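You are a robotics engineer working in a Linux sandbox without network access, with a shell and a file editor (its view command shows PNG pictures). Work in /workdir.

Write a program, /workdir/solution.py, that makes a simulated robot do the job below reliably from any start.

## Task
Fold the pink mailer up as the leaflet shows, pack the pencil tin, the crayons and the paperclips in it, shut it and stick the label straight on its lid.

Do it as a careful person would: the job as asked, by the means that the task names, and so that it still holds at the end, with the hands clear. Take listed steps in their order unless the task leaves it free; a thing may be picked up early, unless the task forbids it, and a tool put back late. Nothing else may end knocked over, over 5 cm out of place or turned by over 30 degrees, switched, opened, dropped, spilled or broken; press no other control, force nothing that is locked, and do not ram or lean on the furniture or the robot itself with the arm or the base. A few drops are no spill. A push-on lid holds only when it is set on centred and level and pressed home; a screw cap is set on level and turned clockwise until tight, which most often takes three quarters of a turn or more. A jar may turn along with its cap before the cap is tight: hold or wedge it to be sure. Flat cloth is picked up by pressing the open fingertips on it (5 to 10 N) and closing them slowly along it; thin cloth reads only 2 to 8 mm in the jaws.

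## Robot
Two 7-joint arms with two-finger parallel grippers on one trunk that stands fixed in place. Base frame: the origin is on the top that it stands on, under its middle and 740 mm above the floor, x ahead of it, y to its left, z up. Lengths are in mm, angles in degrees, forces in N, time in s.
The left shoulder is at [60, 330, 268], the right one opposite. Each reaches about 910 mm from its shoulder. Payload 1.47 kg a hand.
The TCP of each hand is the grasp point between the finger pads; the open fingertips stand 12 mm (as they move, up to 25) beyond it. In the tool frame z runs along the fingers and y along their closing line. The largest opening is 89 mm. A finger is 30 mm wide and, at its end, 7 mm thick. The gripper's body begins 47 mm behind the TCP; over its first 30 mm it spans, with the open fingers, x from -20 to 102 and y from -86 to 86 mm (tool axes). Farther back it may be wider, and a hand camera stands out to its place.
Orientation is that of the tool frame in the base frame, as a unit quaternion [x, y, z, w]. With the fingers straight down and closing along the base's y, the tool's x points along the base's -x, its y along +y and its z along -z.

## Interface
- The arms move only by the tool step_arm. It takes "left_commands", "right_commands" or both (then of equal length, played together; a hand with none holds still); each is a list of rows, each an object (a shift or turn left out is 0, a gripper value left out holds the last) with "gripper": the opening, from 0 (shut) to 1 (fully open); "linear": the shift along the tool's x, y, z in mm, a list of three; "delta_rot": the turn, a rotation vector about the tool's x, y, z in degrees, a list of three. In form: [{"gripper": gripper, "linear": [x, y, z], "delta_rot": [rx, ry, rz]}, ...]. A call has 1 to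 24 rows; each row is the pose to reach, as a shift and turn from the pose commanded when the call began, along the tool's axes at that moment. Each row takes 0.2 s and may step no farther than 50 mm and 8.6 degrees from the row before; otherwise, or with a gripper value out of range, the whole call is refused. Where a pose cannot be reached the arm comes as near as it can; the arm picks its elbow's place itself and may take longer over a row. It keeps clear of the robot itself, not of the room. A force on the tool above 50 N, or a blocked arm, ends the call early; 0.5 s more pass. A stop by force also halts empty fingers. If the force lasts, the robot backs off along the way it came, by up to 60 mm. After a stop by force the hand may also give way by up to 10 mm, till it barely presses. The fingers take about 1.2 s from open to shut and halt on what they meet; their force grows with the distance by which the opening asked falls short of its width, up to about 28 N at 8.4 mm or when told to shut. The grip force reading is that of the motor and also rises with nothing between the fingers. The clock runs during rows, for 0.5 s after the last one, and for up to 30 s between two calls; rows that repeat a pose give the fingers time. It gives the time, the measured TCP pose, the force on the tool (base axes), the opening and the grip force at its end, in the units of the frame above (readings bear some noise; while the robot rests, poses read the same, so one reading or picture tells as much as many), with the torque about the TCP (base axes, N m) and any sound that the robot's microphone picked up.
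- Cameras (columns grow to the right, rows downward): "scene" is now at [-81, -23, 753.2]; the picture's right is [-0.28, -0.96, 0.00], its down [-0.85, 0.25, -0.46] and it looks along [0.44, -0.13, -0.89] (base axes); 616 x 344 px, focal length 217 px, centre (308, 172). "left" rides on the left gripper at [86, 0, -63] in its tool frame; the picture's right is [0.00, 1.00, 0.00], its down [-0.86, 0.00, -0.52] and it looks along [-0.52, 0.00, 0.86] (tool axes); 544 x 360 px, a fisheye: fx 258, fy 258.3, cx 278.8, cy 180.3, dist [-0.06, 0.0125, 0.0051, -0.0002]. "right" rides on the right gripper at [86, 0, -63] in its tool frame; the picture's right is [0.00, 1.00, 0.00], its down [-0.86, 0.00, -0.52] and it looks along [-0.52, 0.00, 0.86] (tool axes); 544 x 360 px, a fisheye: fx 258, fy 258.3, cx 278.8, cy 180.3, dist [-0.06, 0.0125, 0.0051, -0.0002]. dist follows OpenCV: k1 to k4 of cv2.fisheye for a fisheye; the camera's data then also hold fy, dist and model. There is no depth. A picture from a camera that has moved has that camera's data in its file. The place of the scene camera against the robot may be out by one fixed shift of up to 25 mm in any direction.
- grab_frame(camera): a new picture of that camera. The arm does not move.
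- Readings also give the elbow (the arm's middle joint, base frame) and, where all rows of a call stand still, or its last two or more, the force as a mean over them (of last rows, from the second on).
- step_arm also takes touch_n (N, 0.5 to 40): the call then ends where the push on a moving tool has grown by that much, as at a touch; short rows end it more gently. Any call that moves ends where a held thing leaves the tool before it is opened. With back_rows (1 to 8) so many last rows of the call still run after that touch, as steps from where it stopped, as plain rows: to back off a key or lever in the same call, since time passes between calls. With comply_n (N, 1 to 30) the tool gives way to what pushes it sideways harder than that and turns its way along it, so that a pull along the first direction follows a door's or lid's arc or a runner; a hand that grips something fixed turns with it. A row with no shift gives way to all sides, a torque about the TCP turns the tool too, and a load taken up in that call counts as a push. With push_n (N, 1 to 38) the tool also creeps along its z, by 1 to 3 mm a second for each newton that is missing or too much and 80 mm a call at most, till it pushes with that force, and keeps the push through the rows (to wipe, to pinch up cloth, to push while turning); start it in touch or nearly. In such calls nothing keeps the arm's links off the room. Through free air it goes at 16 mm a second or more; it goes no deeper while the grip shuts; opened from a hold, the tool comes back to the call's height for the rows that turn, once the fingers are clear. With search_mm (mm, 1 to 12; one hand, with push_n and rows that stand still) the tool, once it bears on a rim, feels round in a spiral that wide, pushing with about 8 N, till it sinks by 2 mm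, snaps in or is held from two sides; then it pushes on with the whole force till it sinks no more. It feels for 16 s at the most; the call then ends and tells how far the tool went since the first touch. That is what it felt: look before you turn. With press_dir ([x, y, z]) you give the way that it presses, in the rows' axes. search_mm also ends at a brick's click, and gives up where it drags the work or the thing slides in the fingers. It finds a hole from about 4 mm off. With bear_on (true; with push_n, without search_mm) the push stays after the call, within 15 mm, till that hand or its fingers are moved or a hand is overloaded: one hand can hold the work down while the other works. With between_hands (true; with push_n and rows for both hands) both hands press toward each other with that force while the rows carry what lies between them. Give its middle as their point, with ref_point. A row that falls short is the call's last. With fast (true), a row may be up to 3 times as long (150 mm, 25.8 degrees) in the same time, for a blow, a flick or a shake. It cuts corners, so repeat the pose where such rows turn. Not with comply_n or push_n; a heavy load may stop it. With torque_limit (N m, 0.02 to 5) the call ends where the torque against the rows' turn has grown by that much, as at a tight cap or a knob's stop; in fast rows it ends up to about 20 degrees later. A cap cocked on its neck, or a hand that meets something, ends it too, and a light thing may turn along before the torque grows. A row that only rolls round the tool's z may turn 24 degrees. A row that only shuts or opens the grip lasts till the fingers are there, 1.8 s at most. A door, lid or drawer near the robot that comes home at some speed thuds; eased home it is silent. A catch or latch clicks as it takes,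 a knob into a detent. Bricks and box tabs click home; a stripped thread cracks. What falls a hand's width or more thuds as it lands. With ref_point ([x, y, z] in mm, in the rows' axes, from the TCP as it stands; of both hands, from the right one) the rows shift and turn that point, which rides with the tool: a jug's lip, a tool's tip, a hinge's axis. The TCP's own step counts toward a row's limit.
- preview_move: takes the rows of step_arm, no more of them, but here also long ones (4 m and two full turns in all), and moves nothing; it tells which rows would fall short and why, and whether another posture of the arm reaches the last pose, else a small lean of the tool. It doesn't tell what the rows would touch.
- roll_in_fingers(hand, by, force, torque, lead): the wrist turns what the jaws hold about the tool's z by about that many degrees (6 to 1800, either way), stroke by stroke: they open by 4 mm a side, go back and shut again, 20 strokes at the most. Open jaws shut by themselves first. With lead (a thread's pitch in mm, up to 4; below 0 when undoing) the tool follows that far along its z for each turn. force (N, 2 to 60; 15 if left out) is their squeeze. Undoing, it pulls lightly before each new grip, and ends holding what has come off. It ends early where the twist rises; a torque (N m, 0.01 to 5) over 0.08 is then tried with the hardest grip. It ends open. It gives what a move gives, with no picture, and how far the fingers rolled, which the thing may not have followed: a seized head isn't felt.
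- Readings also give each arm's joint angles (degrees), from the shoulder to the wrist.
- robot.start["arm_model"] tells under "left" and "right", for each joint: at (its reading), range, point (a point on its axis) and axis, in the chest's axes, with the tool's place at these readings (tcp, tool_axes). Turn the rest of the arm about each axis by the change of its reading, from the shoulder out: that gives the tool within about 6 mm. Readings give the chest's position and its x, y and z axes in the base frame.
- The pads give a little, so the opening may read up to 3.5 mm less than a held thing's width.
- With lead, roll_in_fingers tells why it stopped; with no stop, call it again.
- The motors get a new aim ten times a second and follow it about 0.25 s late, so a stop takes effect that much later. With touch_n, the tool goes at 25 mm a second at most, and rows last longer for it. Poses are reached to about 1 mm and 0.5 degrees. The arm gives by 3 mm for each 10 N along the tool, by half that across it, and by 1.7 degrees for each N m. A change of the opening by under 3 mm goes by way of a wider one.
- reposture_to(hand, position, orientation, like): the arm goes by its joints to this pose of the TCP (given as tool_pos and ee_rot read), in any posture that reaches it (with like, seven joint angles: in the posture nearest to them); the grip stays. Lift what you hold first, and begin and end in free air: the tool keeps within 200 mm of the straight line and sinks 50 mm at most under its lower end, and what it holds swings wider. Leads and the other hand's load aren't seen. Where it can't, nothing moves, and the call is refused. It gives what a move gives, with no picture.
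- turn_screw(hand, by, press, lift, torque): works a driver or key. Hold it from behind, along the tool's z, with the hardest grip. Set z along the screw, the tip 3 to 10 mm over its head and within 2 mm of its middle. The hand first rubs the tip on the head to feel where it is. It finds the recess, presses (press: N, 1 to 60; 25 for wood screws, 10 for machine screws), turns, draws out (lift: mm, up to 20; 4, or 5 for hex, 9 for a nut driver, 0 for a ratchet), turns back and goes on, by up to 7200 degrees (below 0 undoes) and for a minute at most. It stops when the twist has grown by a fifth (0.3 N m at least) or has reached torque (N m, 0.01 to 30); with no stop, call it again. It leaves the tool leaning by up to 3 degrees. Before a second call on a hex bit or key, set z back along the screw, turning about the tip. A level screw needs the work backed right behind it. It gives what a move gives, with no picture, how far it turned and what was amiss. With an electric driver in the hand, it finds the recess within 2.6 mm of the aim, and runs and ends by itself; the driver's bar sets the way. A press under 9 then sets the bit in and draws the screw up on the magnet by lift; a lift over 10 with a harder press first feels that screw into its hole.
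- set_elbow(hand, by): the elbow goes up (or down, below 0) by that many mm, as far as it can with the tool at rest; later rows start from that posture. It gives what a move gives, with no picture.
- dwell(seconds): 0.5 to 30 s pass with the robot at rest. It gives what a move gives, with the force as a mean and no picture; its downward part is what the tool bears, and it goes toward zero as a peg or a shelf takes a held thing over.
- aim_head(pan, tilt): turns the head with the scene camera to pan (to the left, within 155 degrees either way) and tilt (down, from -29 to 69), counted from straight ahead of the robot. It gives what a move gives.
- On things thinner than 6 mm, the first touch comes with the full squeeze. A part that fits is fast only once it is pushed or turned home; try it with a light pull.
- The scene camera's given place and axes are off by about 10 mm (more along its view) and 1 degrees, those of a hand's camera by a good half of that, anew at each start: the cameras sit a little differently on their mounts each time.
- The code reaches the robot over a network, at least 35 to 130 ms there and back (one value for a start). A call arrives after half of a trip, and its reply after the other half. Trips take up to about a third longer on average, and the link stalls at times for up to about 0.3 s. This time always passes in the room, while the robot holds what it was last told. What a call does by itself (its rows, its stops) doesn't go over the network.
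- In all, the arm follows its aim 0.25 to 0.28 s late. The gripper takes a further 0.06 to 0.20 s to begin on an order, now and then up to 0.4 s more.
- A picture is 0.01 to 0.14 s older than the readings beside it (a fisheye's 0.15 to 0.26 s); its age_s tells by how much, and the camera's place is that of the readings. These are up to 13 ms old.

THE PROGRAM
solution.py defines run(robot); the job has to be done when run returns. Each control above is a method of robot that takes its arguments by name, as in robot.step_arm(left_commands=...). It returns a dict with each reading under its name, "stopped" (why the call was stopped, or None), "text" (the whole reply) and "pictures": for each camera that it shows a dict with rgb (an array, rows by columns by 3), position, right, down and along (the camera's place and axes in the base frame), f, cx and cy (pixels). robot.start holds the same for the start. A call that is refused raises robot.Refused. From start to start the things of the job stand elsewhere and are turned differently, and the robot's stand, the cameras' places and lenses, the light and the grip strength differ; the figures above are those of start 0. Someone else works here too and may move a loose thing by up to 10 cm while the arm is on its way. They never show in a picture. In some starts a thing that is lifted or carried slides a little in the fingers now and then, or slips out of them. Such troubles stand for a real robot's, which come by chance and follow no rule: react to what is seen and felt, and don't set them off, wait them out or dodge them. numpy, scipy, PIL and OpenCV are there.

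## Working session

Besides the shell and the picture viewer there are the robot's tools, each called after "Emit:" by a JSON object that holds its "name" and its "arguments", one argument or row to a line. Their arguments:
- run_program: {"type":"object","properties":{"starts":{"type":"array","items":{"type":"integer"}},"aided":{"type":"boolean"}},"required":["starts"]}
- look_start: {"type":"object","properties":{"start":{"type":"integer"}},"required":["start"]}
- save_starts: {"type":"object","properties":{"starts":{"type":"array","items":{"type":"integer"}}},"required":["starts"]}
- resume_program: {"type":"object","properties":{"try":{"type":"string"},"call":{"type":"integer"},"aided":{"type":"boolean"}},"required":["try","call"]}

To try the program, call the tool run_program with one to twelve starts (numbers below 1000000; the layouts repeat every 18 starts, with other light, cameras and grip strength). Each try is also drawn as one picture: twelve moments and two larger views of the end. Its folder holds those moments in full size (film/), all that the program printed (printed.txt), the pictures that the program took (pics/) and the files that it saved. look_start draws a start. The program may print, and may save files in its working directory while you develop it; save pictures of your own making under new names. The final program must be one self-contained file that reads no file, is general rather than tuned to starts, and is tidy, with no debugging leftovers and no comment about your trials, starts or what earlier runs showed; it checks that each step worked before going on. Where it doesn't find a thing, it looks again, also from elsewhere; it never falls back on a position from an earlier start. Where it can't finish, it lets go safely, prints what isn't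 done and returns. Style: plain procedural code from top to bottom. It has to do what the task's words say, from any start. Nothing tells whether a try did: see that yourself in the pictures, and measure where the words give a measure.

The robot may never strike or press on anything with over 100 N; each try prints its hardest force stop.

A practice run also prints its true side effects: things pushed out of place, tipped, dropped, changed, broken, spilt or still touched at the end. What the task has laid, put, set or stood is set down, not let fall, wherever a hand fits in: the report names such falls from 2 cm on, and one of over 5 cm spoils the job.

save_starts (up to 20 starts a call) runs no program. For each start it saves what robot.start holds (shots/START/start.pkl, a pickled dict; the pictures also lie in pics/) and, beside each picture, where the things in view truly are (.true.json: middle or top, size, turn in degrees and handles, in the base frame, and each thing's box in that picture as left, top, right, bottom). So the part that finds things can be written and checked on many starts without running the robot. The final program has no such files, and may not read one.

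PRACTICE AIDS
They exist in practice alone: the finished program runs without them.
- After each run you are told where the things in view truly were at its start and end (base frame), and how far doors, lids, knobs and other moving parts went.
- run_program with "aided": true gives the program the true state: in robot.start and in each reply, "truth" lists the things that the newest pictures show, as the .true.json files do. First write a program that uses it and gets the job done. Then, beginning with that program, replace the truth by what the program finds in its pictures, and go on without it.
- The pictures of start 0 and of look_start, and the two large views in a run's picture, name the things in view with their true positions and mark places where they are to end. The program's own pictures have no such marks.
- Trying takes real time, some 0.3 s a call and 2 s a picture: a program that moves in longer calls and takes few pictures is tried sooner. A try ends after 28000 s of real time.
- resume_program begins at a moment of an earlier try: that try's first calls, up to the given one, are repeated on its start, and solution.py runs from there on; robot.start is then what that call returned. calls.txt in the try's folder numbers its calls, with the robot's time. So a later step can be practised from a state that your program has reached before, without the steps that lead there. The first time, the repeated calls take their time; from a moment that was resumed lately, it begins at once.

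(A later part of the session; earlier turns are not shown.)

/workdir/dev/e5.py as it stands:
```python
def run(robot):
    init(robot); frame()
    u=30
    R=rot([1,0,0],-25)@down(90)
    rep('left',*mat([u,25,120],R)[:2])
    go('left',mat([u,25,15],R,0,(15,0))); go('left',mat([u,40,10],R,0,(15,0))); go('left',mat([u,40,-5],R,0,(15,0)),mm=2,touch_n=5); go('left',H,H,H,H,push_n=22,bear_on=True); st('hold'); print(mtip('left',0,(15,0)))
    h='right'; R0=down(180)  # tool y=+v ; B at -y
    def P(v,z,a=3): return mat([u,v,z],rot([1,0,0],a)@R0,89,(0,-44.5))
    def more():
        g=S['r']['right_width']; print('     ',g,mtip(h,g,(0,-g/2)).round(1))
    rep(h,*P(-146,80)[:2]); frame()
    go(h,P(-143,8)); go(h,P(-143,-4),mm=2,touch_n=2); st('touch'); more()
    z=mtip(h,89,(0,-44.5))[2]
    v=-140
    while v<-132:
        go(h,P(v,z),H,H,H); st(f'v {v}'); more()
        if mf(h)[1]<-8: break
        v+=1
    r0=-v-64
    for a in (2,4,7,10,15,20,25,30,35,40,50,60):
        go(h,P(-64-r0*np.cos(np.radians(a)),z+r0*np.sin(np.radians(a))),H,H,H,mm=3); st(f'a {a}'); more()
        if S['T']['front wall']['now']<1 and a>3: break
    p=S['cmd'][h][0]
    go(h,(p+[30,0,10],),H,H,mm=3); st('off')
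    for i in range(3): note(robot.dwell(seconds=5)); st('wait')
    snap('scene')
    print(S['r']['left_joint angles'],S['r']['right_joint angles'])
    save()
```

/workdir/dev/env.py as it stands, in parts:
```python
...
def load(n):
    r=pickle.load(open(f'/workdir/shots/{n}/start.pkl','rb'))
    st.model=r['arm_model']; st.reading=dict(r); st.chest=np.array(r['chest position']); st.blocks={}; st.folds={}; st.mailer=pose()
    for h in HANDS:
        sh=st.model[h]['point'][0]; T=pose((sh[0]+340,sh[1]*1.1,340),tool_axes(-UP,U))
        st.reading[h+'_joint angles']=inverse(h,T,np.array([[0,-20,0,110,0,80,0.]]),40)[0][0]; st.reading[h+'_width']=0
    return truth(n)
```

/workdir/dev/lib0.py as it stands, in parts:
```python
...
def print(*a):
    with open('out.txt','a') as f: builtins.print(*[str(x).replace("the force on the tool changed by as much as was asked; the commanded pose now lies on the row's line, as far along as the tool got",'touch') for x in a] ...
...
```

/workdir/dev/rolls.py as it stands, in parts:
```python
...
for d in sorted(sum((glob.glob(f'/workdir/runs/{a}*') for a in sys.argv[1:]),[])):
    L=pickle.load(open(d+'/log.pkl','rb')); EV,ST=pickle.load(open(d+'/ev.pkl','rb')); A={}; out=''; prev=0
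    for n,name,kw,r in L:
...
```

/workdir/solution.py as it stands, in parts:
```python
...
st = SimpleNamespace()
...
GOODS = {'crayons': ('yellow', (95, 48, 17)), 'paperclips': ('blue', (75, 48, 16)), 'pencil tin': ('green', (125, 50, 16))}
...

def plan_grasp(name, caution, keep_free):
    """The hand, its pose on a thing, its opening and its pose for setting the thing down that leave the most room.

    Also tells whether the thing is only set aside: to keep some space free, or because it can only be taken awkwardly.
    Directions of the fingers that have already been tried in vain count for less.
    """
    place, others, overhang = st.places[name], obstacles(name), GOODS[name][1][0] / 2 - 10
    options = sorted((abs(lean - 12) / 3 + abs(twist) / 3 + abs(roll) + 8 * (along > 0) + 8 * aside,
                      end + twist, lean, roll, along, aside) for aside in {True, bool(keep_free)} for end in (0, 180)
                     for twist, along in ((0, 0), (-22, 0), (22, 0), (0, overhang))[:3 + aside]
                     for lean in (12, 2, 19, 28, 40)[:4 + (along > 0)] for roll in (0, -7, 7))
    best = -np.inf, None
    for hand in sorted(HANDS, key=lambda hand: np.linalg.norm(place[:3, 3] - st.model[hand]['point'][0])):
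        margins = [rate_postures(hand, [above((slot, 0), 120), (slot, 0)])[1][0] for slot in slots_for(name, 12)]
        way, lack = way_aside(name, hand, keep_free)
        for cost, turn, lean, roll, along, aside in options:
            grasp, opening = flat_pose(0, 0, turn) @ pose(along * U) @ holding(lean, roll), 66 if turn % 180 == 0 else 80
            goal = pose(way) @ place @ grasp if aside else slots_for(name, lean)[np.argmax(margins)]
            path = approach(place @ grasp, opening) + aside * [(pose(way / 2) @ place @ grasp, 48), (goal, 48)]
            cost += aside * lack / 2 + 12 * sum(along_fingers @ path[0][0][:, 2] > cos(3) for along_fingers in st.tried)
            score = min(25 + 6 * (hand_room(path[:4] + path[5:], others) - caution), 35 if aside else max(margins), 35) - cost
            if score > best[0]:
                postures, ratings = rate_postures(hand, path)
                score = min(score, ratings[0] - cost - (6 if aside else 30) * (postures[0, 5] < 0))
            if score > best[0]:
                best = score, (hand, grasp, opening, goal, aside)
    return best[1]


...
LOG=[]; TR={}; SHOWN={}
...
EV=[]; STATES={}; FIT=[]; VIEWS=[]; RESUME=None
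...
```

```bash
cd /workdir && cat dev/core.py
```

```text
"""Fold the pink mailer, pack it, shut it and label it.

Lengths are in mm, angles in degrees, forces in N. Poses are 4 x 4 matrices.
The mailer's own frame has its origin on the table under the middle of its floor,
u along its length, v toward its lid and z up.
"""
from itertools import product
from types import SimpleNamespace

import cv2
import numpy as np
from scipy.ndimage import label as label_patches, map_coordinates
from scipy.optimize import least_squares
from scipy.spatial import ConvexHull
from scipy.spatial.distance import cdist
from scipy.spatial.transform import Rotation

HANDS = ('left', 'right')
OTHER = {'left': 'right', 'right': 'left'}
OPEN = 89.0
U, V, UP = np.eye(3)

st = SimpleNamespace()


class Failed(Exception):
    """A step did not work, and the job cannot go on."""


# ---------------------------------------------------------------- geometry

def sin(degrees):
    return np.sin(np.radians(degrees))


def cos(degrees):
    return np.cos(np.radians(degrees))


def unit(vector):
    vector = np.asarray(vector, float)
    return vector / np.linalg.norm(vector)


def heading(vector):
    return np.degrees(np.arctan2(vector[1], vector[0]))


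def wrap(angle, period=360):
    return (angle + period / 2) % period - period / 2


def pose(place=(0, 0, 0), axes=np.eye(3)):
    result = np.eye(4)
    result[:3, :3] = axes
    result[:3, 3] = place
    return result


def spin(vector):
    """Axes turned by a rotation vector."""
    return Rotation.from_rotvec(vector, degrees=True).as_matrix()


def spin_of(axes):
    return Rotation.from_matrix(axes).as_rotvec(degrees=True)


def turn_about(point, vector):
    axes = spin(vector)
    return pose(np.asarray(point, float) - axes @ point, axes)


def flat_pose(x, y, yaw, z=0.0):
    return pose((x, y, z), spin(UP * yaw))


def carry(frame, points):
    return np.asarray(points, float) @ frame[:3, :3].T + frame[:3, 3]


def tool_axes(along, camera):
    """Axes of a hand whose fingers point along one way, with its camera toward another."""
    z = unit(along)
    x = unit(camera - z * np.dot(camera, z))
    return np.column_stack([x, np.cross(z, x), z])


def tip_reach(opening):
    """How far the fingertips stand beyond the TCP: the fingers swing on links 55 mm long."""
    return np.sqrt(55 ** 2 - (opening / 2 - 9) ** 2) - 30


def tips_at(point, axes, opening=0.0, finger=None):
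    """The hand's pose and opening that put the middle of the fingertips at a point.

    With finger (a direction), the inner edge of the fingertip on that side goes there instead.
    """
    side = 0 if finger is None else np.sign(np.dot(finger, axes[:, 1]))
    return pose(point - axes @ [0, side * opening / 2, tip_reach(opening)], axes), opening


# ---------------------------------------------------------------- the arms' postures

def forward(hand, joints):
    """Tool places, tool axes, joint places and joint axes for an array of postures."""
    model = st.model[hand]
    axes = np.tile(np.eye(3), (len(joints), 1, 1))
    shift = np.tile(st.chest, (len(joints), 1))
    points, directions = [], []
    for i, (point, axis) in enumerate(zip(np.array(model['point']), map(unit, model['axis']))):
        points.append(axes @ point + shift)
        directions.append(axes @ axis)
        cross = np.cross(np.eye(3), axis)
        angle = (joints[:, i] - model['at'][i])[:, None, None]
        axes = axes @ (np.eye(3) + sin(angle) * cross + (1 - cos(angle)) * (cross @ cross))
        shift = points[-1] - axes @ point
    return (axes @ model['tcp'] + shift, axes @ np.transpose(model['tool_axes']),
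            np.stack(points, 1), np.stack(directions, 1))


def inverse(hand, target, seeds, rounds):
    """The postures near the seeds that reach a pose, and by how much each one misses it."""
    low, high = np.transpose(st.model[hand]['range'])
    joints = np.array(seeds, float)
    for _ in range(rounds):
        place, axes, points, directions = forward(hand, joints)
        twist = np.radians(spin_of(target[:3, :3] @ axes.transpose(0, 2, 1)))
        error = np.hstack([(target[:3, 3] - place) / 300, twist])
        rates = np.concatenate([np.cross(directions, place[:, None] - points) / 300, directions], 2)
        gram = rates.transpose(0, 2, 1) @ rates + 1e-3 * np.eye(6)
        step = np.degrees(rates @ np.linalg.solve(gram, error[..., None]))[..., 0]
        step /= np.maximum(1, abs(step).max(1, keepdims=True) / 20)
        joints = np.clip(joints + step, low + 3, high - 3)
    return joints, 300 * np.linalg.norm(error, axis=1)


def arm_balls(hand, joints):
    """Balls that fill an arm from its shoulder to its wrist: middles for each posture, and radii."""
    _, axes, points, directions = forward(hand, joints)
    shoulder, upper, elbow, wrist, flange = (points[:, i] for i in (1, 2, 3, 4, 6))
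    fore = directions[:, 4] * np.sign(np.sum(directions[:, 4] * (wrist - elbow), 1, keepdims=True))
    balls = [(shoulder + (upper - shoulder) * part, 65) for part in (0.35, 0.7)] + [(elbow, 70)]
    balls += [(wrist - fore * back, 50) for back in (240, 160, 80, 0)]
    balls += [(flange - axes[:, :, 2] * back, 48) for back in (95, 35)]
    return np.stack([ball[0] for ball in balls], 1), np.array([ball[1] for ball in balls])


def hand_balls(frames, opening):
    """Balls that fill a gripper with its camera and fingers: middles for each pose, and radii."""
    half, tip = opening / 2, tip_reach(min(opening, OPEN))
    balls = np.array([(0, 0, -120, 54), (90, 0, -80, 25)] + [
        (x, side * y, z, radius) for side in (1, -1) for x, y, z, radius in (
            (0, 18, -75, 38), (0, 30 + 0.8 * half, -55, 20), (0, half + 12, tip - 46, 19),
            (7, half + 6, tip - 24, 13), (-7, half + 6, tip - 24, 13), (8, half + 3, tip - 7, 9), (-8, half + 3, tip - 7, 9))])
    return np.array([carry(frame, balls[:, :3]) for frame in frames]), balls[:, 3]


def limb_balls(hand, joints):
    """Both of these together, for the gripper's present opening."""
    arm = arm_balls(hand, joints)
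    gripper = hand_balls([pose(*stop) for stop in zip(*forward(hand, joints)[:2])], width(hand))
    return np.concatenate([arm[0], gripper[0]], 1), np.concatenate([arm[1], gripper[1]])


def block_distance(points, block):
    """Distance of points from a block, given as its pose, half sizes and the radius that rounds it."""
    frame, half, radius = block
    beyond = abs((points - frame[:3, 3]) @ frame[:3, :3]) - half
    return np.linalg.norm(np.maximum(beyond, 0), axis=-1) + np.minimum(beyond.max(-1), 0) - radius


def robot_blocks():
    """The fixed parts of the robot: the arms' columns, and the camera's mast with its foot and head."""
    blocks = [(pose(st.chest * [1, 1, 0.5] + st.model[hand]['point'][0]), (0, 0, 134), 70) for hand in HANDS]
    return blocks + [(pose((-25, 0, 400)), (0, 0, 400), 24), (pose((-10, 0, 40)), (0, 0, 55), 55),
                     (pose((-60, 0, 750)), (0, 0, 0), 90)]


def room(balls, blocks, other=None):
    """For each set of balls, its least distance from some blocks and from the other arm."""
    middles, radii = balls
    gaps = np.min([block_distance(middles, block) for block in blocks], axis=0)
    if other:
        others, sizes = limb_balls(other, posture(other)[None])
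        gaps = np.minimum(gaps, (np.linalg.norm(middles[:, :, None] - others[0], axis=-1) - sizes).min(-1))
    return (gaps - radii).min(1)


def arm_room(hand, joints):
    """For each posture, the arm's least distance from the table, from what stands on it and from the rest of the robot."""
    middles, radii = arm_balls(hand, joints)
    table = pose(-100 * UP), (1000, 1000, 90), 0
    blocks = [table, *robot_blocks(), *st.blocks.values(), *mailer_blocks()]
    return room((middles[:, 2:], radii[2:]), blocks, OTHER[hand])


def hand_room(path, blocks):
    return min(room(hand_balls([target], opening), blocks)[0] for target, opening in path)


def rate_postures(hand, path, inertia=0.04):
    """Postures for the first pose of a path, best first, each with the least margin that it keeps along the path."""
    first = path[0][0]
    model = st.model[hand]
    low, high = np.transpose(model['range'])
    swing = model['axis'][0][2] * heading(first[:3, 3] - 247 * first[:3, 2] - model['point'][0])
    joints = np.array([[swing - elbow, -10, elbow, 125, roll, bend, twist]
                       for elbow in (0, -35, 35, -70, 70)
                       for roll, bend in ((0, 60), (-80, 50), (80, 50), (-80, -40), (80, -40), (0, -30))
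                       for twist in (-110, 0, 110)] + [posture(hand)])
    starts, margin = None, np.inf
    for target, _ in path:
        before = joints
        joints, miss = inverse(hand, target, joints, 30 if starts is None else 12)
        if starts is None:
            starts = before = joints
        margin = np.minimum.reduce([
            np.broadcast_to(margin, miss.shape), 60 - 30 * miss, 130 - abs(joints - before).max(1),
            2 * np.minimum(joints - low, high - joints).min(1) - 6, 2 * abs(joints[:, 5]) + 5,
            arm_room(hand, joints) + 15])
    margin = np.minimum(margin, 45) - (starts[:, 5] < 0) * np.interp(abs(starts[:, 4]), (60, 120), (8, 20))
    cost = (0.15 * abs(starts[:, 2]) + 0.2 * np.maximum(abs(starts[:, 1]) - 40, 0)
            + inertia * abs(starts - posture(hand)).max(1) - margin)
    order = np.argsort(cost)
    return starts[order], margin[order]


# ---------------------------------------------------------------- moving

def note(reply):
    """Keep the readings of a reply. A stop sets both hands' aims back to where they are."""
    st.reading = reply
    st.clicks += reply.get('heard', '').count('click')
    if reply['stopped']:
        st.aim = {hand: tool_pose(hand) for hand in HANDS}
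    return reply


def tool_pose(hand):
    return pose(st.reading[hand + '_tool_pos'], Rotation.from_quat(st.reading[hand + '_ee_rot']).as_matrix())


def posture(hand):
    return np.array(st.reading[hand + '_joint angles'])


def width(hand):
    return st.reading[hand + '_width']


def force(hand):
    return np.array(st.reading.get(hand + '_mean force', st.reading[hand + '_contact_force']))


def move(hand, path, step=40.0, rest=0, **options):
    """Take a hand along a path of (pose, opening) in steps of at most so many mm; tell whether it stopped early.

    The last pose is held for rest more rows, which gives a mean force.
    """
    st.bearing.pop(hand, None)
    rows, last = [], st.aim[hand]
    for target, opening in path:
        shift = target[:3, 3] - last[:3, 3]
        twist = spin_of(last[:3, :3].T @ target[:3, :3])
        count = int(max(np.linalg.norm(shift) / step, np.linalg.norm(twist) / 8)) + 1
        rows += [(pose(last[:3, 3] + shift * part, last[:3, :3] @ spin(twist * part)), opening)
                 for part in np.arange(1, count + 1) / count]
        last = target
    rows += rows[-1:] * rest
    while rows:
        count = len(rows) if len(rows) <= 24 else min(24, len(rows) - rest - 1)
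        origin = np.linalg.inv(st.aim[hand])
        commands = [{'linear': (origin @ target)[:3, 3].tolist(),
                     'delta_rot': spin_of((origin @ target)[:3, :3]).tolist(),
                     'gripper': float(np.clip(opening / OPEN, 0, 1))} for target, opening in rows[:count]]
        reply = note(st.robot.step_arm(**{hand + '_commands': commands}, **options))
        st.opening[hand] = rows[count - 1][1]
        if reply['stopped']:
            if force(OTHER[hand])[2] < st.bearing.get(OTHER[hand], -np.inf) / 2:
                bear_down(OTHER[hand], st.bearing[OTHER[hand]])
            if 'held thing' not in reply['stopped']:
                return True
            gaps = [np.linalg.norm((target - st.aim[hand])[:3] * [50, 50, 50, 1]) for target, _ in rows[:count]]
            count = int(np.argmin(gaps))
        elif any(key.startswith(hand + ' hand out of reach') for key in reply):
            st.aim[hand] = tool_pose(hand)
            return True
        else:
            st.aim[hand] = rows[count - 1][0]
        rows = rows[count:]
    return False


def settle(hand):
    """In free air, take the hand's measured pose for its aim if the two have come apart."""
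    gap = np.linalg.inv(st.aim[hand]) @ tool_pose(hand)
    if np.linalg.norm(gap[:3, 3]) > 1 or np.linalg.norm(spin_of(gap[:3, :3])) > 0.5:
        st.aim[hand] = tool_pose(hand)


def shift(hand, by, opening=None, **options):
    opening = st.opening[hand] if opening is None else opening
    return move(hand, [(pose(by) @ st.aim[hand], opening)], **options)


def grip(hand, opening):
    shift(hand, (0, 0, 0), opening)
    return width(hand)


def wait(seconds):
    note(st.robot.dwell(seconds=seconds))


def pressing(hand, newtons):
    """The options that make a hand press straight down through a move and after it."""
    return {'push_n': newtons, 'bear_on': True, 'press_dir': (-st.aim[hand][2, :3]).tolist()}


def bear_down(hand, newtons):
    """Press straight down on what lies just under the fingertips, and keep pressing."""
    for _ in range(2):
        shift(hand, (0, 0, 0), rest=7, comply_n=2, **pressing(hand, newtons))
        if force(hand)[2] > 0.6 * newtons:
            st.bearing[hand] = newtons
            return
    raise Failed(f'the {hand} hand found nothing to press on')


def reposture(hand, joints, target=None, halvings=2):
    """Go by the joints to a posture, by halves where the tool would swing wide; tell whether the arm got there."""
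    track = np.linspace(posture(hand), joints, 13)
    places, axes = forward(hand, track)[:2]
    swing = np.linalg.norm(places - np.linspace(places[0], places[-1], 13), axis=1).max()
    sink = places[[0, -1], 2].min() - places[:, 2].min()
    if halvings and (swing > 160 or sink > 35):
        return reposture(hand, track[6], None, halvings - 1) and reposture(hand, joints, target, halvings - 1)
    if target is None:
        target = pose(places[-1], axes[-1])
    try:
        reply = note(st.robot.reposture_to(
            hand=hand, position=target[:3, 3].tolist(), like=joints.tolist(),
            orientation=Rotation.from_matrix(target[:3, :3]).as_quat().tolist()))
    except st.robot.Refused:
        way = [pose(*stop) for stop in zip(places[1:-1], axes[1:-1])] + [target]
        return not move(hand, [(stop, st.opening[hand]) for stop in way])
    if not reply['stopped']:
        st.aim[hand] = target
        settle(hand)
    return not reply['stopped']


def routes(hand, goal, load):
    """Ways from the arm's posture to another, as the postures passed on the way, the best one first.

    A load, given by its radius, is kept low and over the table.
    """
    now = posture(hand)

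    def raised(joints, by, ahead=0):
        place, axes = forward(hand, joints[None])[:2]
        return inverse(hand, pose(place[0] + (ahead, 0, by), axes[0]), joints[None], 12)[0][0]

    def upright(joints):
        return np.array([joints[0] + joints[2], -20, 0, 105, joints[4] / 2, 80, joints[6]])

    ways = [[]] + [[raised((now + goal) / 2, *by)] for by in ((80, 0), (180, 0), (0, 70), (0, -70), (60, -130))]
    ways += [[raised(now, up), raised(goal, down)] for up, down in ((100, 100), (60, 200), (200, 60), (220, 220))]
    ways += [[upright((now + goal) / 2)], [raised(now, 150), upright((now + goal) / 2), raised(goal, 150)]]
    costs = []
    for way in ways:
        stops = [now, *way, goal]
        track = np.vstack([np.linspace(a, b, 16) for a, b in zip(stops, stops[1:])])
        places, axes = forward(hand, track)[:2]
        blocks = [*robot_blocks(), *st.blocks.values(), *mailer_blocks()]
        gaps = np.minimum.reduce([
            arm_room(hand, track), room(hand_balls(map(pose, places, axes), width(hand)), blocks, OTHER[hand]),
            room(((places + axes[:, :, 2] * 20)[:, None], load), blocks, OTHER[hand]), places[:, 2] - load - 20])
        from_ends = [gaps[end] + 0.5 * abs(track - track[end]).max(1) for end in (0, -1)]
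        lack = np.minimum(np.minimum(*from_ends), 35) - gaps
        hazard = max(40 - table_room(places).min(), 0) / 3 + places[:, 2].max() / 15 if load > 20 else 0
        costs.append(max(lack.max(), 5) + 2 * len(way) + hazard)
    return [ways[i] for i in np.argsort(costs)]


def travel(hand, path, load=20.0):
    """Bring a hand through free air to the start of a path, in a posture that suits the whole path."""
    target, opening = path[0]
    if abs(opening - st.opening[hand]) > 1:
        grip(hand, opening)
    if len(path) == 1 and np.allclose(target[:3] * [30, 30, 30, 1], st.aim[hand][:3] * [30, 30, 30, 1], atol=4):
        return
    postures, margins = rate_postures(hand, path, load / 500)
    if margins[0] < -25:
        raise Failed(f'the {hand} hand cannot reach its work')
    for attempt in range(6):
        way = routes(hand, postures[0], load)[attempt]
        if all(reposture(hand, joints) for joints in way) and reposture(hand, postures[0], target):
            return
    raise Failed(f'the {hand} arm found no way to its work')


def park(hand, swing=6):
    """Bring a hand, shut, high in front of its own shoulder, where its camera sees that half of the table.

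    Swung far outward, the arm stands taller, which takes its elbow out of the other arm's way.
    """
    shoulder = np.array(st.model[hand]['point'][0])
    outward = spin(UP * swing * np.sign(shoulder[1])) @ U
    reach, height = (340, 340) if swing < 60 else (400, 510)
    travel(hand, [(pose(shoulder + reach * outward + height * UP, tool_axes(-UP, outward)), 0)])
```

```bash
cd /workdir && cat dev/dbg.py && cat f && cat dev/x7.py && ls dev
```

```text
# ================================================================ DEV ONLY
import pickle, builtins, time as _time, traceback
LOG=[]; TR={}; SHOWN={}
def P(*a):
    with open('out.txt','a') as f: builtins.print(*a,file=f)
class Spy:
    def __init__(s,r):
        s.r=r; s.start=dict(r.start); s.Refused=r.Refused; s.n=0; s.shots=[]; s.t=r.start.get('time',0)
        s.start.setdefault('arm_model',MODEL); s.seen(s.start)
    def seen(s,r):
        s.t=r.get('time',s.t)
        for t in r.get('truth',[]): TR[t['name'].replace('pink mailer ','')]=dict(t,t=s.t)
    def __getattr__(s,name):
        def f(**kw):
            try: r=getattr(s.r,name)(**kw)
            except s.r.Refused as e:
                s.n+=1; P(f'  #{s.n} REFUSED',name,str(e)[:150],np.round(kw.get('position',0)),np.round(kw.get('like',0))); raise
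            s.n+=1; s.seen(r)
            if name=='grab_frame': s.shots.append(r['pictures'][kw['camera']])
            LOG.append((s.n,name,kw,{k:v for k,v in r.items() if k not in('pictures','text')}))
            ex={k:v for k,v in r.items() if not k.startswith(('left_','right_','chest','head','left joints','right joints','stopped','stops so')) and k not in('text','time','truth','pictures','taken')}
            if ex: P(f'  #{s.n} EXTRA',str(ex)[:250])
            if r.get('stopped') and 'as was asked' not in r['stopped']: P(f'  #{s.n} STOP',r['stopped'][:130])
            if name=='reposture_to':
                d=np.array(r[kw['hand']+'_joint angles'])-kw['like']
                if abs(d).max()>15: P(f'  #{s.n} posture',kw['hand'],np.round(kw['like']),'got',r[kw['hand']+'_joint angles'])
            return r
        return f
MODEL= {'left': {'at': [41.91, 4.95, 7.93, 95.48, -0.69, 79.62, -130.06], 'range': [[-175.0, 175.0], [-116.0, 118.0], [-175.0, 175.0], [-3.0, 181.0], [-175.0, 175.0], [-95.0, 178.0], [-175.0, 175.0]], 'point': [[60.0, 330.0, 0.0], [60.0, 330.0, 0.0], [78.8, 313.1, 291.9], [112.5, 273.1, 287.5], [339.1, 5.2, 302.0], [339.1, 5.2, 302.0], [388.0, -53.0, 205.0]], 'axis': [[0.0, 0.0, -1.0], [0.668, 0.7442, 0.0], [-0.0642, 0.0576, -0.9963], [0.7639, 0.6452, -0.0119], [-0.6331, 0.7528, 0.1802], [0.7654, 0.6436, 0.0], [0.0, 0.0, 1.0]], 'slides': [False, False, False, False, False, False, False], 'tcp': [388.0, -53.0, 55.2], 'tool_axes': [[-1.0, 0.0, 0.0], [0.0, 1.0, 0.0], [0.0, 0.0, -1.0]]}, 'right': {'at': [-89.46, -14.88, 0.58, 124.01, 0.15, 70.87, 91.05], 'range': [[-175.0, 175.0], [-116.0, 118.0], [-175.0, 175.0], [-3.0, 181.0], [-175.0, 175.0], [-95.0, 178.0], [-175.0, 175.0]], 'point': [[60.0, -330.0, 0.0], [60.0, -330.0, 0.0], [59.3, -254.8, 283.2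], [60.3, -305.5, 296.7], [66.9, -654.4, 257.6], [66.9, -654.4, 257.6], [68.3, -730.4, 160.6]], 'axis': [[0.0, 0.0, 1.0], [1.0, 0.0095, 0.0], [-0.0024, 0.2567, 0.9665], [0.9998, 0.0193, -0.0026], [0.0173, -0.9446, -0.3278], [0.9998, 0.0184, 0.0], [0.0, 0.0, -1.0]], 'slides': [False, False, False, False, False, False, False], 'tcp': [68.3, -730.4, 10.8], 'tool_axes': [[-1.0, 0.0, 0.0], [0.0, 1.0, 0.0], [0.0, 0.0, -1.0]]}}
FLAT={'pink mailer':(0,0),'front wall':(0,-64),'back wall':(0,64),'right outer wall':(108,0),'left outer wall':(-108,0)}
def true_frame():
    now=st.robot.t; A=[];B=[];w=0
    for n,uv in FLAT.items():
        if n in TR and TR[n]['t']==now:
            A.append(complex(*uv)); B.append(complex(*TR[n].get('pivot',TR[n]['centre'])[:2]))
            if 'axis' in TR[n]: w+=4000*complex(*TR[n]['axis'][:2])/(complex(*uv)/abs(complex(*uv))*-1j)
    if not A: return None
    A=np.array(A);B=np.array(B); w+=np.sum((B-B.mean())*np.conj(A-A.mean()))
    if TR['pink mailer']['t']==now: w+=3000*np.exp(1j*np.radians(TR['pink mailer']['yaw']))
    w/=abs(w); c=B.mean()-w*A.mean()
    return flat_pose(c.real,c.imag,np.degrees(np.angle(w)))
SH={'front wall':'F','back wall':'B','lid':'L','tuck flap':'T'}
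for _s in('left','right'):
    for _n,_k in (('front ear','fe'),('back ear','be'),('outer wall','o'),('wall top','t'),('inner wall','i'),('lid wing','w')): SH[_s+' '+_n]=('+' if _s=='right' else '-')+_k
EV=[]; STATES={}; FIT=[]; VIEWS=[]; RESUME=None
def D(tag):
    now=st.robot.t; T=true_frame(); B=st.mailer; s=''; E=None
    if T is not None: E=np.linalg.inv(B)@T; E=(E[0,3],E[1,3],heading(E[:,0])); s="d(%.0f,%.0f,%.1f)"%E
    m=TR.get('pink mailer')
    if m and m['t']==now and (m['tilt']>1 or m['centre'][2]>3): s+=f" z{m['centre'][2]:.0f} tilt{m['tilt']}"
    for n in ('lid','left back ear','right back ear'):
        if 'back wall' in TR and TR['back wall']['t']!=now and n in TR and TR[n]['t']==now:
            q=carry(np.linalg.inv(B if T is None else T),TR[n]['pivot']); TR['back wall']=dict(TR['back wall'],t=now+1e-9,now=heading((q[1]-64,q[2]-1.5))); break
    ch=[n for n in SH if n in TR and abs(TR[n]['now']-SHOWN.get(n,0))>2]
    a=' '.join(f"{SH[n]}{TR[n]['now']:.0f}" for n in ch); SHOWN.update({n:TR[n]['now'] for n in ch})
    f=' '.join(h[0].upper()+str((B[:3,:3].T@force(h)).round(1).tolist()).replace(' ','') for h in HANDS if np.linalg.norm(force(h))>(.4 if 'overb' in tag else 2))
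    P(f"#{st.robot.n} {now:.0f}s {tag} {s} {a} {f}")
    EV.append(dict(n=st.robot.n,t=now,tag=tag,err=E,truth=dict(TR),mailer=B,folds=dict(st.folds),F={h:B[:3,:3].T@force(h) for h in HANDS}))
    STATES[st.robot.n]=pickle.dumps({k:v for k,v in vars(st).items() if k not in('robot','reading')})
    if m and m['centre'][2]<-10: raise Failed('fell')
def key(k): return k[0] if isinstance(k,str) else '-+'[k[1]>0]+k[0][0]
def hook(name):
    g=globals()[name]
    def f(*a,**k):
        n0=len(FIT); r=g(*a,**k); x=' '.join(str(v)[:5] for v in a[:1] if isinstance(v,(str,int)))
        if isinstance(r,(bool,np.bool_)): x+=' ok' if r else ' NO'
        if name=='see_mailer': x+=f" q{FIT[-1]:.2f}{'!'*(len(FIT)-n0-1)} <"+' '.join(f'{key(n)}{v:.0f}' for n,v in st.folds.items() if n in a[1:])+'>'
        if name=='spot':
            x+=f' q{max(FIT[n0:]):.2f}'
            if r and a[0] in TR: t=TR[a[0]]; p=st.places[a[0]]; x+=' e(%.0f,%.0f,%.0f)'%(*(p[:2,3]-t['centre'][:2]),wrap(heading(p[:,0])-t['yaw'],360 if a[0]=='label' else 180))
        if name=='feel_edge': x+=' bite%.0f z%.1f'%(r[0],tip_height(a[0]))
        if name=='choose_workplace': x+=' %.0f,%.0f,%.0f'%(*r[-1][:2,3],heading(r[-1][:,0]))+' gap%.0f'%min(room((carry(p,np.vstack([np.linspace(f,np.roll(f,1,0),20).reshape(-1,3) for f in mailer_faces({'front':90})])+7*UP)[None],0),list(st.blocks.values()))[0] for p in r)
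        if name=='turn_blank': x+=' %.0f,%.0f,%.0f'%(*st.mailer[:2,3],heading(st.mailer[:,0]))+(' leaflet %s %.0f'%(st.blocks['leaflet'][0][:3,3].round(),heading(st.blocks['leaflet'][0][:,0])) if 'leaflet' in st.blocks else '')
        if name=='see_label': x+=' q%.2f %s'%(FIT[-1],None if r is None else r.round(1))
        if name=='plan_peeling': x+=str(r)
        if name=='plan_grasp': x+=f' {r[0]} lean{np.degrees(np.arccos(-r[1][2,2])):.0f} {r[2]}'+(' ASIDE%.0f,%.0f'%tuple(r[3][:2,3]))*r[4]
        if name in('pack','stick_label','peel_label'):
            t=TR.get(a[0] if a else 'label')
            if t: x+=f" at{carry(np.linalg.inv(st.mailer),t['centre']).round()} yaw{wrap(t['yaw']-heading(st.mailer[:,0])):.0f} tilt{t['tilt']}"
        D(name+' '+x); return r
    globals()[name]=f
for _n in 'turn_blank spot see_mailer take_front_wall overbend feel_edge prise raise_front_wall choose_workplace move_to_workplace fold_ears_at raise_side right_lid roll_side pack crease_tuck_flap lower_lid press_lid_home plan_grasp plan_peeling see_label peel_label stick_label'.split(): hook(_n)
_fit=fit_outline
def fit_outline(*a,**k):
    r=_fit(*a,**k); FIT.append(r[1]); return r
_look=look
def look(*c):
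    n=len(st.robot.shots); r=_look(*c)
    pickle.dump(dict(shots=st.robot.shots[n:],cams=c,reading={k:v for k,v in st.reading.items() if k not in('pictures','text')},truth=dict(TR),frame=true_frame(),st={k:v for k,v in vars(st).items() if k not in('robot','reading')}),open(f'look{st.robot.n:03d}.pkl','wb')); return r
_run=run
def run(robot):
    t0=_time.time(); robot=Spy(robot); bp=builtins.print
    globals()['print']=lambda *a:(bp(*a),P(*a))
    try:
        if RESUME:
            vars(st).update(pickle.loads(RESUME)); st.robot=robot; wait(0.5); resumed()
        else: _run(robot)
    except Exception: P(traceback.format_exc()[-900:])
    P('end',round(robot.t),'real',round(_time.time()-t0),'cpu',round(_time.process_time()))
    pickle.dump(LOG,open('log.pkl','wb')); pickle.dump((EV,STATES),open('ev.pkl','wb'))
#!/bin/bash
cd /workdir; echo "$@" | tr ' ' '\n' | OMP_NUM_THREADS=1 OPENBLAS_NUM_THREADS=1 xargs -P2 -n1 python dev/fake.py 2>&1 | sort -n | sed -E 's/ (miss|robot|arm)@break_long[^ ]*//g; s/ box@lower_lid[^ ]*//; s/plan_peeling \([^)]*\)//; s/ real .*//'

def tr(name):
    look('scene',*HANDS); t=TR[name]; return np.round(t['centre'][:2]),t['yaw']
def shove(name,hand,goal,yaw):
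    """lay a thing near a column, then push it under"""
    col=np.array(st.model[hand]['point'][0]); out=unit(np.array([*goal,0])-col); P0=flat_pose(*(col+out*175)[:2],yaw)
    g=max((flat_pose(0,0,e)@holding(2) for e in(0,180)),key=lambda g:rate_postures(hand,[(st.places[name]@g,66),(P0@g,48)])[1][0])
    travel(hand,[above((st.places[name]@g,66),110)]); take(name,hand,g,66); let_up(hand); del st.blocks[name]; travel(hand,[above((P0@g,0),110)],load=70); set_down(hand,P0@g)
    axes=leaning(out+.5*U,40,spin(UP*90)@(out+.5*U)); r=np.linalg.norm(np.array([*goal,0])-col)+31
    path=[tips_at(col+out*q+UP*z,axes) for q,z in((225,100),(225,12),(r,12))]; travel(hand,path); move(hand,path[1:],step=8); move(hand,path[1::-1]); find(name,survey()); P('shoved',name,tr(name))
def _run(robot):
    start_up(robot); look_over_table()
    for name,goal,yaw in (('paperclips',(105,-378),45),('crayons',(60,-395),0),('pencil tin',None,0)):
        if goal: shove(name,'right',goal,yaw)
        for k in range(2):
            a=tr(name); drag_out(name); b=tr(name); P('DRAG',name,a,b)
            if np.linalg.norm(a[0]-b[0])>40: break
        if goal: carry_over(name,0,(np.array([[[120,-420,0.]]]),np.array([110])))
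berth.py
cam.py
core.py
dbg.py
dbg_old.py
dist.py
e1.py
e2.py
e3.py
e4.py
e5.py
ed.py
env.py
fake.py
job.py
job_old.py
lg.py
lib0.py
lint.py
lk.py
mont.py
rolls.py
see.py
ser.py
sol_062.py
sol_063.py
sol_065.py
sol_071.py
sol_072.py
t1.py
t2.py
t3.py
t4.py
vis.py
x1.py
x2.py
x3.py
x4.py
x5.py
x6.py
x7.py
zz.py
```

```bash
cd /workdir && cat dev/fake.py | head -220
```

```text
import sys,pickle,numpy as np,os,time
sys.path.insert(0,'/workdir/dev'); from env import truth,S
os.makedirs(f'/tmp/fk{os.getpid()}',exist_ok=True); os.chdir(f'/tmp/fk{os.getpid()}')
from scipy.spatial.transform import Rotation
st=S.st; OUT=[]
def where():
    f=sys._getframe(2); n=[]
    while f and len(n)<2:
        if f.f_code.co_name not in('f','move','shift','travel','reposture','overbend','<genexpr>','let_up','grip','step_arm','reposture_to','tv','ob'): n.append(f.f_code.co_name+':'+str(f.f_lineno))
        f=f.f_back
    return n[0] if n[0].split(':')[0] not in('hold_down','see_mailer','park','reach_flap','take_front_wall') else n[0].split(':')[0]+'<'+n[1]
class Fake:
    class Refused(Exception): pass
    def __init__(s,n):
        s.start=pickle.load(open(f'/workdir/shots/{n}/start.pkl','rb')); s.r={k:v for k,v in s.start.items() if k not in('pictures','arm_model')}; s.low={}
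    def put(s,h,T,q):
        d=T[:3,3]-s.r[h+'_tool_pos']; s.r=dict(s.r)
        if np.linalg.norm(d)>.01: s.r[h+'_contact_force']=(-14*d/np.linalg.norm(d)*(not where().startswith(('peel','lower_lid')))).tolist()
        q,miss=S.inverse(h,T,np.array([q]),10)
        s.r[h+'_tool_pos']=T[:3,3].tolist(); s.r[h+'_ee_rot']=Rotation.from_matrix(T[:3,:3]).as_quat().tolist(); s.r[h+'_joint angles']=q[0].round(1).tolist()
        st.reading=s.r; b=S.limb_balls(h,q); w=where()
        for k,g in (('miss',25-5*miss[0]),('arm',S.room(b,[(S.pose((0,0,9000)),0,0)],S.OTHER[h])[0]),('robot',S.room((b[0][:,2:],b[1][2:]),S.robot_blocks())[0]),('wall',S.room(b,[st.blocks['wall'],st.blocks['leaflet']])[0] if 'wall' in st.blocks else 99),('feeder',S.room(b,[st.blocks['label']])[0] if 'label' in st.blocks and 'peel' not in w else 99)):
            if g<s.low.get((k,w,h[0]),12): s.low[k,w,h[0]]=round(g)
    def reposture_to(s,hand,position,orientation,like):
        for q in np.linspace(s.r[hand+'_joint angles'],like,7)[1:-1]:
            p,a=S.forward(hand,q[None])[:2]; s.put(hand,S.pose(p[0],a[0]),q)
            mb=S.mailer_blocks()
            if mb:
                g=S.room(S.limb_balls(hand,q[None]),mb)[0]; k=('box',(lambda:where())(),hand[0])
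                if g<s.low.get(k,8): s.low[k]=round(g)
        s.put(hand,S.pose(position,Rotation.from_quat(orientation).as_matrix()),like); s.r['time']+=2.5; return s.r
    def step_arm(s,**kw):
        s.r['heard']='click'*('push_n' in kw)
        for h in S.HANDS:
            if h+'_commands' in kw:
                T0=S.pose(s.r[h+'_tool_pos'],Rotation.from_quat(s.r[h+'_ee_rot']).as_matrix()); last=None
                for c in kw[h+'_commands']:
                    s.r[h+'_width']=max(48 if (lambda:where())().startswith(('take:',)) or s.r[h+'_width']==48 and c['gripper']==0 else 3,c['gripper']*89); s.r['time']+=.2
                    if c!=last: s.put(h,T0@S.pose(c['linear'],S.spin(c['delta_rot'])),s.r[h+'_joint angles'])
                    last=c
                if 'push_n' in kw: s.r[h+'_contact_force']=[0,0,kw['push_n']]
        s.r['time']+=.6
        return s.r
    def dwell(s,seconds): s.r['time']+=seconds; return s.r
    def aim_head(s,**k): return s.r
_tv=S.travel
def tv(hand,path,load=20.):
    q,m=S.rate_postures(hand,path,load/500)
    if m[0]<18 or (q[0,5]<0 and abs(q[0,4])>90): OUT.append(f"{(lambda:where())()}{hand[0].upper()}={m[0]:.0f}{'f'*int(q[0,5]<0)}")
    if os.environ.get('V') and os.environ['V'] in (lambda:where())(): OUT.append(f"\n{n}  {hand[0]} {path[0][0][:3,3].round()} cam{S.heading(path[0][0][:,0]):.0f} lean{np.degrees(np.arccos(-path[0][0][2,2])):.0f} {q[0].round()} m{m[0]:.0f}".replace('.','').replace('  ',' '))
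    return _tv(hand,path,load)
S.travel=tv; S.D=lambda t:OUT.append(t) if t.startswith(('choose','plan_p')) else None; S.look=lambda *c:[0]*len(c); S.FIT+= [1]
S.fit_outline=lambda v,m,g,*a:(S.FIT.append(1),(np.array(g),1))[1]
def spot(name,views,calibrate=False):
    if name in PEND:
        PEND[name][0]-=1
        if not PEND[name][0]: T[name]['centre']=PEND.pop(name)[1]; st.blocks[name]=0
    t=T['pink mailer' if name=='mailer' else name]; F=S.flat_pose(*t['centre'][:2],t['yaw'])
    if name=='mailer': st.mailer=F; return True
    if name in st.places and name not in st.blocks: F=st.mailer
    c=np.vstack(sum(S.FEEDER.values(),[]) if name=='label' else S.cuboid(*S.GOODS[name][1])); st.places[name]=F; st.blocks[name]=F@S.pose((c.max(0)+c.min(0))/2),np.ptp(c,axis=0)/2,0
    return True
_w=S.plan_grasp; PEND={}
def wic(name,*a):
    r=_w(name,*a)
    OUT.append(f'{name[:3]}:{r[0][0]}lean{np.degrees(np.arccos(-r[1][2,2])):.0f}cam{S.heading((st.places[name]@r[1])[:,0]):.0f}')
    if r[4]: PEND[name]=[2,(r[3]@np.linalg.inv(r[1]))[:3,3]]; OUT.append(f'ASIDE{name[:3]}{r[0][0]}{PEND[name][1][:2].round()}')
    return r
S.plan_grasp=wic
S.pink_cover=lambda *a:0; S.is_packed=lambda *a:True; S.spot=spot; _ob=S.overbend; CN=[0]
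def ob(*a):
    _ob(*a); f=sys._getframe(1); return np.array([0,-f.f_locals.get('end',1),0.])
S.overbend=ob; _th=S.tip_height; S.tip_height=lambda h:min(_th(h),75)
def fl(v):
    if n==15: st.blocks['leaflet']=S.pose((452,-125,0),S.spin(S.V*26.6))@S.pose((20,0,148)),np.array((20,210,148)),0; st.blocks['wall']=S.pose((452+690,0,0)),np.array((500,2000,2000)),0
S.find_leaflet=fl; _pb=S.drag_blank; Y=[8,90,90]
def pb(g):
    r=_pb(g); y=Y.pop(0); T['pink mailer']=dict(centre=g-55*S.spin(S.UP*y)@S.V,yaw=y); return r
S.drag_blank=pb
if __name__=='__main__':
    for n in map(int,sys.argv[1:]):
        T=truth(n); OUT.clear(); e={8:378,16:378,15:740}.get(n,426); S.find_table=lambda v:np.array([[1,0,-e],[-1,0,-250.]]+[[0,1,-425],[-1,0,-45],[0,-1,-675]]*(n==15))
        for k,d in (('pencil tin',(250,-650)),('crayons',(60,-620)),('paperclips',(350,-520))):
            if k not in T: T[k]=dict(centre=d,yaw=0); OUT.append('?'+k)
        open('out.txt','w'); r=Fake(n); so=sys.stdout; sys.stdout=open('/dev/null','w'); S.run(r); sys.stdout=so; print(n,' '.join(OUT),'|',' '.join(f'{k[0]}@{k[1]}{k[2].upper()}={v}' for k,v in r.low.items()),'|',' '.join(l.strip() for l in open('out.txt') if 'EXTRA' not in l and 'is folded' not in l)[-200:],flush=True)
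```

```bash
cd /workdir && cat dev/env.py dev/lk.py | head -60; grep -n "plan_grasp\|pack \|STOP" runs/072_start15/out.txt | cut -c1-170 | tail -30
```

```text
import sys,pickle,json,glob,numpy as np
sys.path.insert(0,'/workdir')
import solution as S
from solution import *
def truth(s):
    T={}
    for f in glob.glob(f'/workdir/runs/014_start{s}/*.pkl'):
        try:
            d=pickle.load(open(f,'rb'))
            for t in (d[2].values() if isinstance(d[2],dict) else d[2]): T[t['name']]=t
        except Exception as e: pass
    for f in glob.glob(f'/workdir/shots/{s}/pics/*.true.json'):
        for t in json.load(open(f))['things']: T[t['name']]=t
    return T
def load(n):
    r=pickle.load(open(f'/workdir/shots/{n}/start.pkl','rb'))
    st.model=r['arm_model']; st.reading=dict(r); st.chest=np.array(r['chest position']); st.blocks={}; st.folds={}; st.mailer=pose()
    for h in HANDS:
        sh=st.model[h]['point'][0]; T=pose((sh[0]+340,sh[1]*1.1,340),tool_axes(-UP,U))
        st.reading[h+'_joint angles']=inverse(h,T,np.array([[0,-20,0,110,0,80,0.]]),40)[0][0]; st.reading[h+'_width']=0
    return truth(n)
"""offline access to lookNNN.pkl"""
import sys,pickle,numpy as np,cv2
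sys.path.insert(0,'/workdir'); import solution as S
from solution import *
from PIL import Image
class R:
    def grab_frame(s,camera): return {'pictures':{camera:s.shots.pop(0)}}
def lk(run,n,state=True):
    d=pickle.load(open(f'/workdir/runs/{run}/look{n:03d}.pkl','rb'))
    if state: vars(st).update(d['st'])
    st.reading=d['reading']; st.robot=R(); st.robot.shots=list(d['shots']); lk.d=d
    vs=[take_picture(c) for c in d['cams']]
    for v,s in zip(vs,d['shots']): v.rgb=s['rgb']/200
    return vs
def draw(view,faces=None,colour=None,scale=1):
    im=np.uint8(np.clip(view.rgb*200,0,255)) if colour is None else np.uint8(np.repeat(view.looks[colour][...,None],3,2)*255)
    im=cv2.resize(im,None,fx=scale,fy=scale)
    for f in faces or []:
        rim=np.linspace(f,np.roll(f,-1,0),8,endpoint=False,axis=1).reshape(-1,3)
        cv2.polylines(im,[np.int32(((project(view,rim)+.5)*scale-.5).clip(-3000,3000)*16)],True,(0,255,0),1,cv2.LINE_AA,4)
    return im
def show(ims,cols=2):
    h=max(i.shape[0] for i in ims); w=max(i.shape[1] for i in ims); o=np.zeros((h*-(-len(ims)//cols),w*cols,3),np.uint8)
    for k,i in enumerate(ims): o[k//cols*h:k//cols*h+i.shape[0],k%cols*w:k%cols*w+i.shape[1]]=i
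    Image.fromarray(o).save('/workdir/pics/a.png')
11:#70 136s plan_grasp crayo left lean40 66 ASIDE318,411 d(-1,-1,0.0)  
15:#93 177s plan_grasp paper left lean40 66 ASIDE427,419 d(-1,-1,0.0)  
19:#112 204s plan_grasp penci right lean19 66 ASIDE261,-638 d(-1,-1,0.0)  
62:  #389 STOP stopped in row 4 (right hand): the held thing left the tool; the commanded pose is now the measured one
65:  #406 STOP stopped in row 4 (left hand): the held thing left the tool; the commanded pose is now the measured one
69:  #434 STOP stopped in row 4 (left hand): the held thing left the tool; the commanded pose is now the measured one
70:  #435 STOP stopped in row 1 (left hand): the held thing left the tool; the commanded pose is now the measured one
74:#455 828s plan_grasp crayo left lean12 66 d(-2,2,0.2)  
76:#474 858s pack crayo at[34.  2. 12.] yaw-90 tilt0 d(1,1,0.3)  
77:#474 858s plan_grasp paper left lean29 66 ASIDE434,354 d(1,1,0.3)  
78:  #477 STOP stopped (left hand): the force on the tool passed its limit at 50 N (the readings are from after the stop); the commanded pose is 
80:  #478 STOP stopped (left hand): the force on the tool passed its limit at 56 N (the readings are from after the stop); the commanded pose is 
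84:#489 877s plan_grasp paper left lean19 66 ASIDE435,357 d(66,-109,20.5)  
90:#502 892s plan_grasp paper left lean20 66 ASIDE432,356 d(66,-109,20.9)  
96:#512 901s plan_grasp paper left lean41 66 ASIDE436,350 d(66,-109,20.9)  
```

```bash
cd /workdir && cat > dev/t5.py <<'E'
import sys,glob,pickle,re,inspect
sys.path.insert(0,'/workdir'); import solution as S
from solution import *
src=inspect.getsource(S).split('def plan_grasp')[1].split('\ndef ')[0].replace('return best[1]','return best')
exec('def pg'+src,S.__dict__)
for d in sys.argv[1:]:
    try: EV,ST=pickle.load(open(d+'/ev.pkl','rb')); LOG=pickle.load(open(d+'/log.pkl','rb'))
    except Exception: continue
    out=[]
    for e in EV:
        if e['tag'].startswith('plan_grasp') and ('ASIDE' in e['tag']):
            vars(st).update(pickle.loads(ST[e['n']])); st.tried=[]
            st.reading=[l[3] for l in LOG if l[0]<=e['n'] and 'left_joint angles' in l[3]][-1]
            name=[n for n in GOODS if n[:5]==e['tag'].split()[1]][0]
            s,r=S.pg(name,0,None); out.append(f"{name[:3]}({st.places[name][0,3]:.0f},{st.places[name][1,3]:.0f}){s:.0f}{'a'*r[4]}")
    if out: print(d[5:],' '.join(out),flush=True)
E
ls -d runs/06[2-9]_* runs/07[0-2]_* | OMP_NUM_THREADS=1 xargs -P2 -n8 python dev/t5.py 2>&1 | tail -40
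```

```text
062_start49 pap(333,-127)35 pen(93,-231)14a
062_start37 pap(355,-406)33 cra(149,-367)10a
062_start52 pap(312,-425)24a
062_start41 pap(325,-380)28
062_start45 cra(340,-222)35
062_start46 cra(354,-110)35
062_start7 cra(336,-202)35 pen(63,-195)20a
062_start48 pen(34,-205)28
063_start64 cra(354,-111)35 pen(24,-147)9a
063_start67 pap(333,-125)35 pen(93,-229)14a
063_start54 pap(188,-429)6a
063_start70 pap(313,-427)24a
063_start55 pap(353,-404)33 pap(337,-470)33
063_start63 cra(340,-223)35
069_start69 pen(324,152)35
069_start87 pen(324,151)35
065_start76 cra(285,-123)35 pen(88,-86)30 pen(210,-187)35 pen(209,-107)35 pen(208,-187)35 pen(245,-120)35 pen(204,-189)35 pen(264,-137)35
069_start88 pap(314,-426)26a
065_start77 pap(324,-381)28
069_start94 cra(286,-122)35 pen(90,-85)31
070_start15 pap(68,219)19a pen(323,152)35
070_start19 pap(353,-405)33
065_start80 cra(151,-464)9a
065_start81 cra(339,-222)35
065_start83 pen(41,-184)24a
065_start85 pap(331,-125)35 pen(92,-231)14a
070_start21 cra(171,-271)11a cra(171,-270)3a cra(171,-269)1a cra(171,-269)4a cra(171,-271)2a cra(171,-271)10a cra(171,-272)5a cra(77,-273)-86a
071_start34 pap(313,-426)25a
070_start33 pap(67,219)19a pen(322,153)35
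071_start51 cra(170,239)27a pap(69,218)21a pap(70,215)27a pap(225,87)35 pap(378,-329)35 pen(325,152)35 pap(467,-434)27a pen(542,283)27a
071_start15 cra(168,240)27a pap(68,219)19a pap(69,217)24a pap(69,216)24a pap(346,264)35 pen(323,153)35
071_start21 cra(171,-271)11a cra(171,-271)2a cra(170,-270)2a cra(171,-270)2a
072_start15 cra(169,240)27a pap(68,219)19a pen(323,153)35 pap(21,282)-268a pap(22,282)-257a pap(21,282)-257a pap(21,281)-256a
072_start25 cra(336,-204)35 pen(62,-196)20a
072_start27 cra(339,-222)35
072_start28 cra(353,-110)35 pen(24,-146)9a
072_start36 pap(188,-430)6a
072_start69 cra(170,239)27a pap(70,218)25a pap(131,112)33 pen(324,152)35
072_start33 cra(167,241)27a pap(67,219)19a pen(322,153)35 pen(255,-638)27a
```

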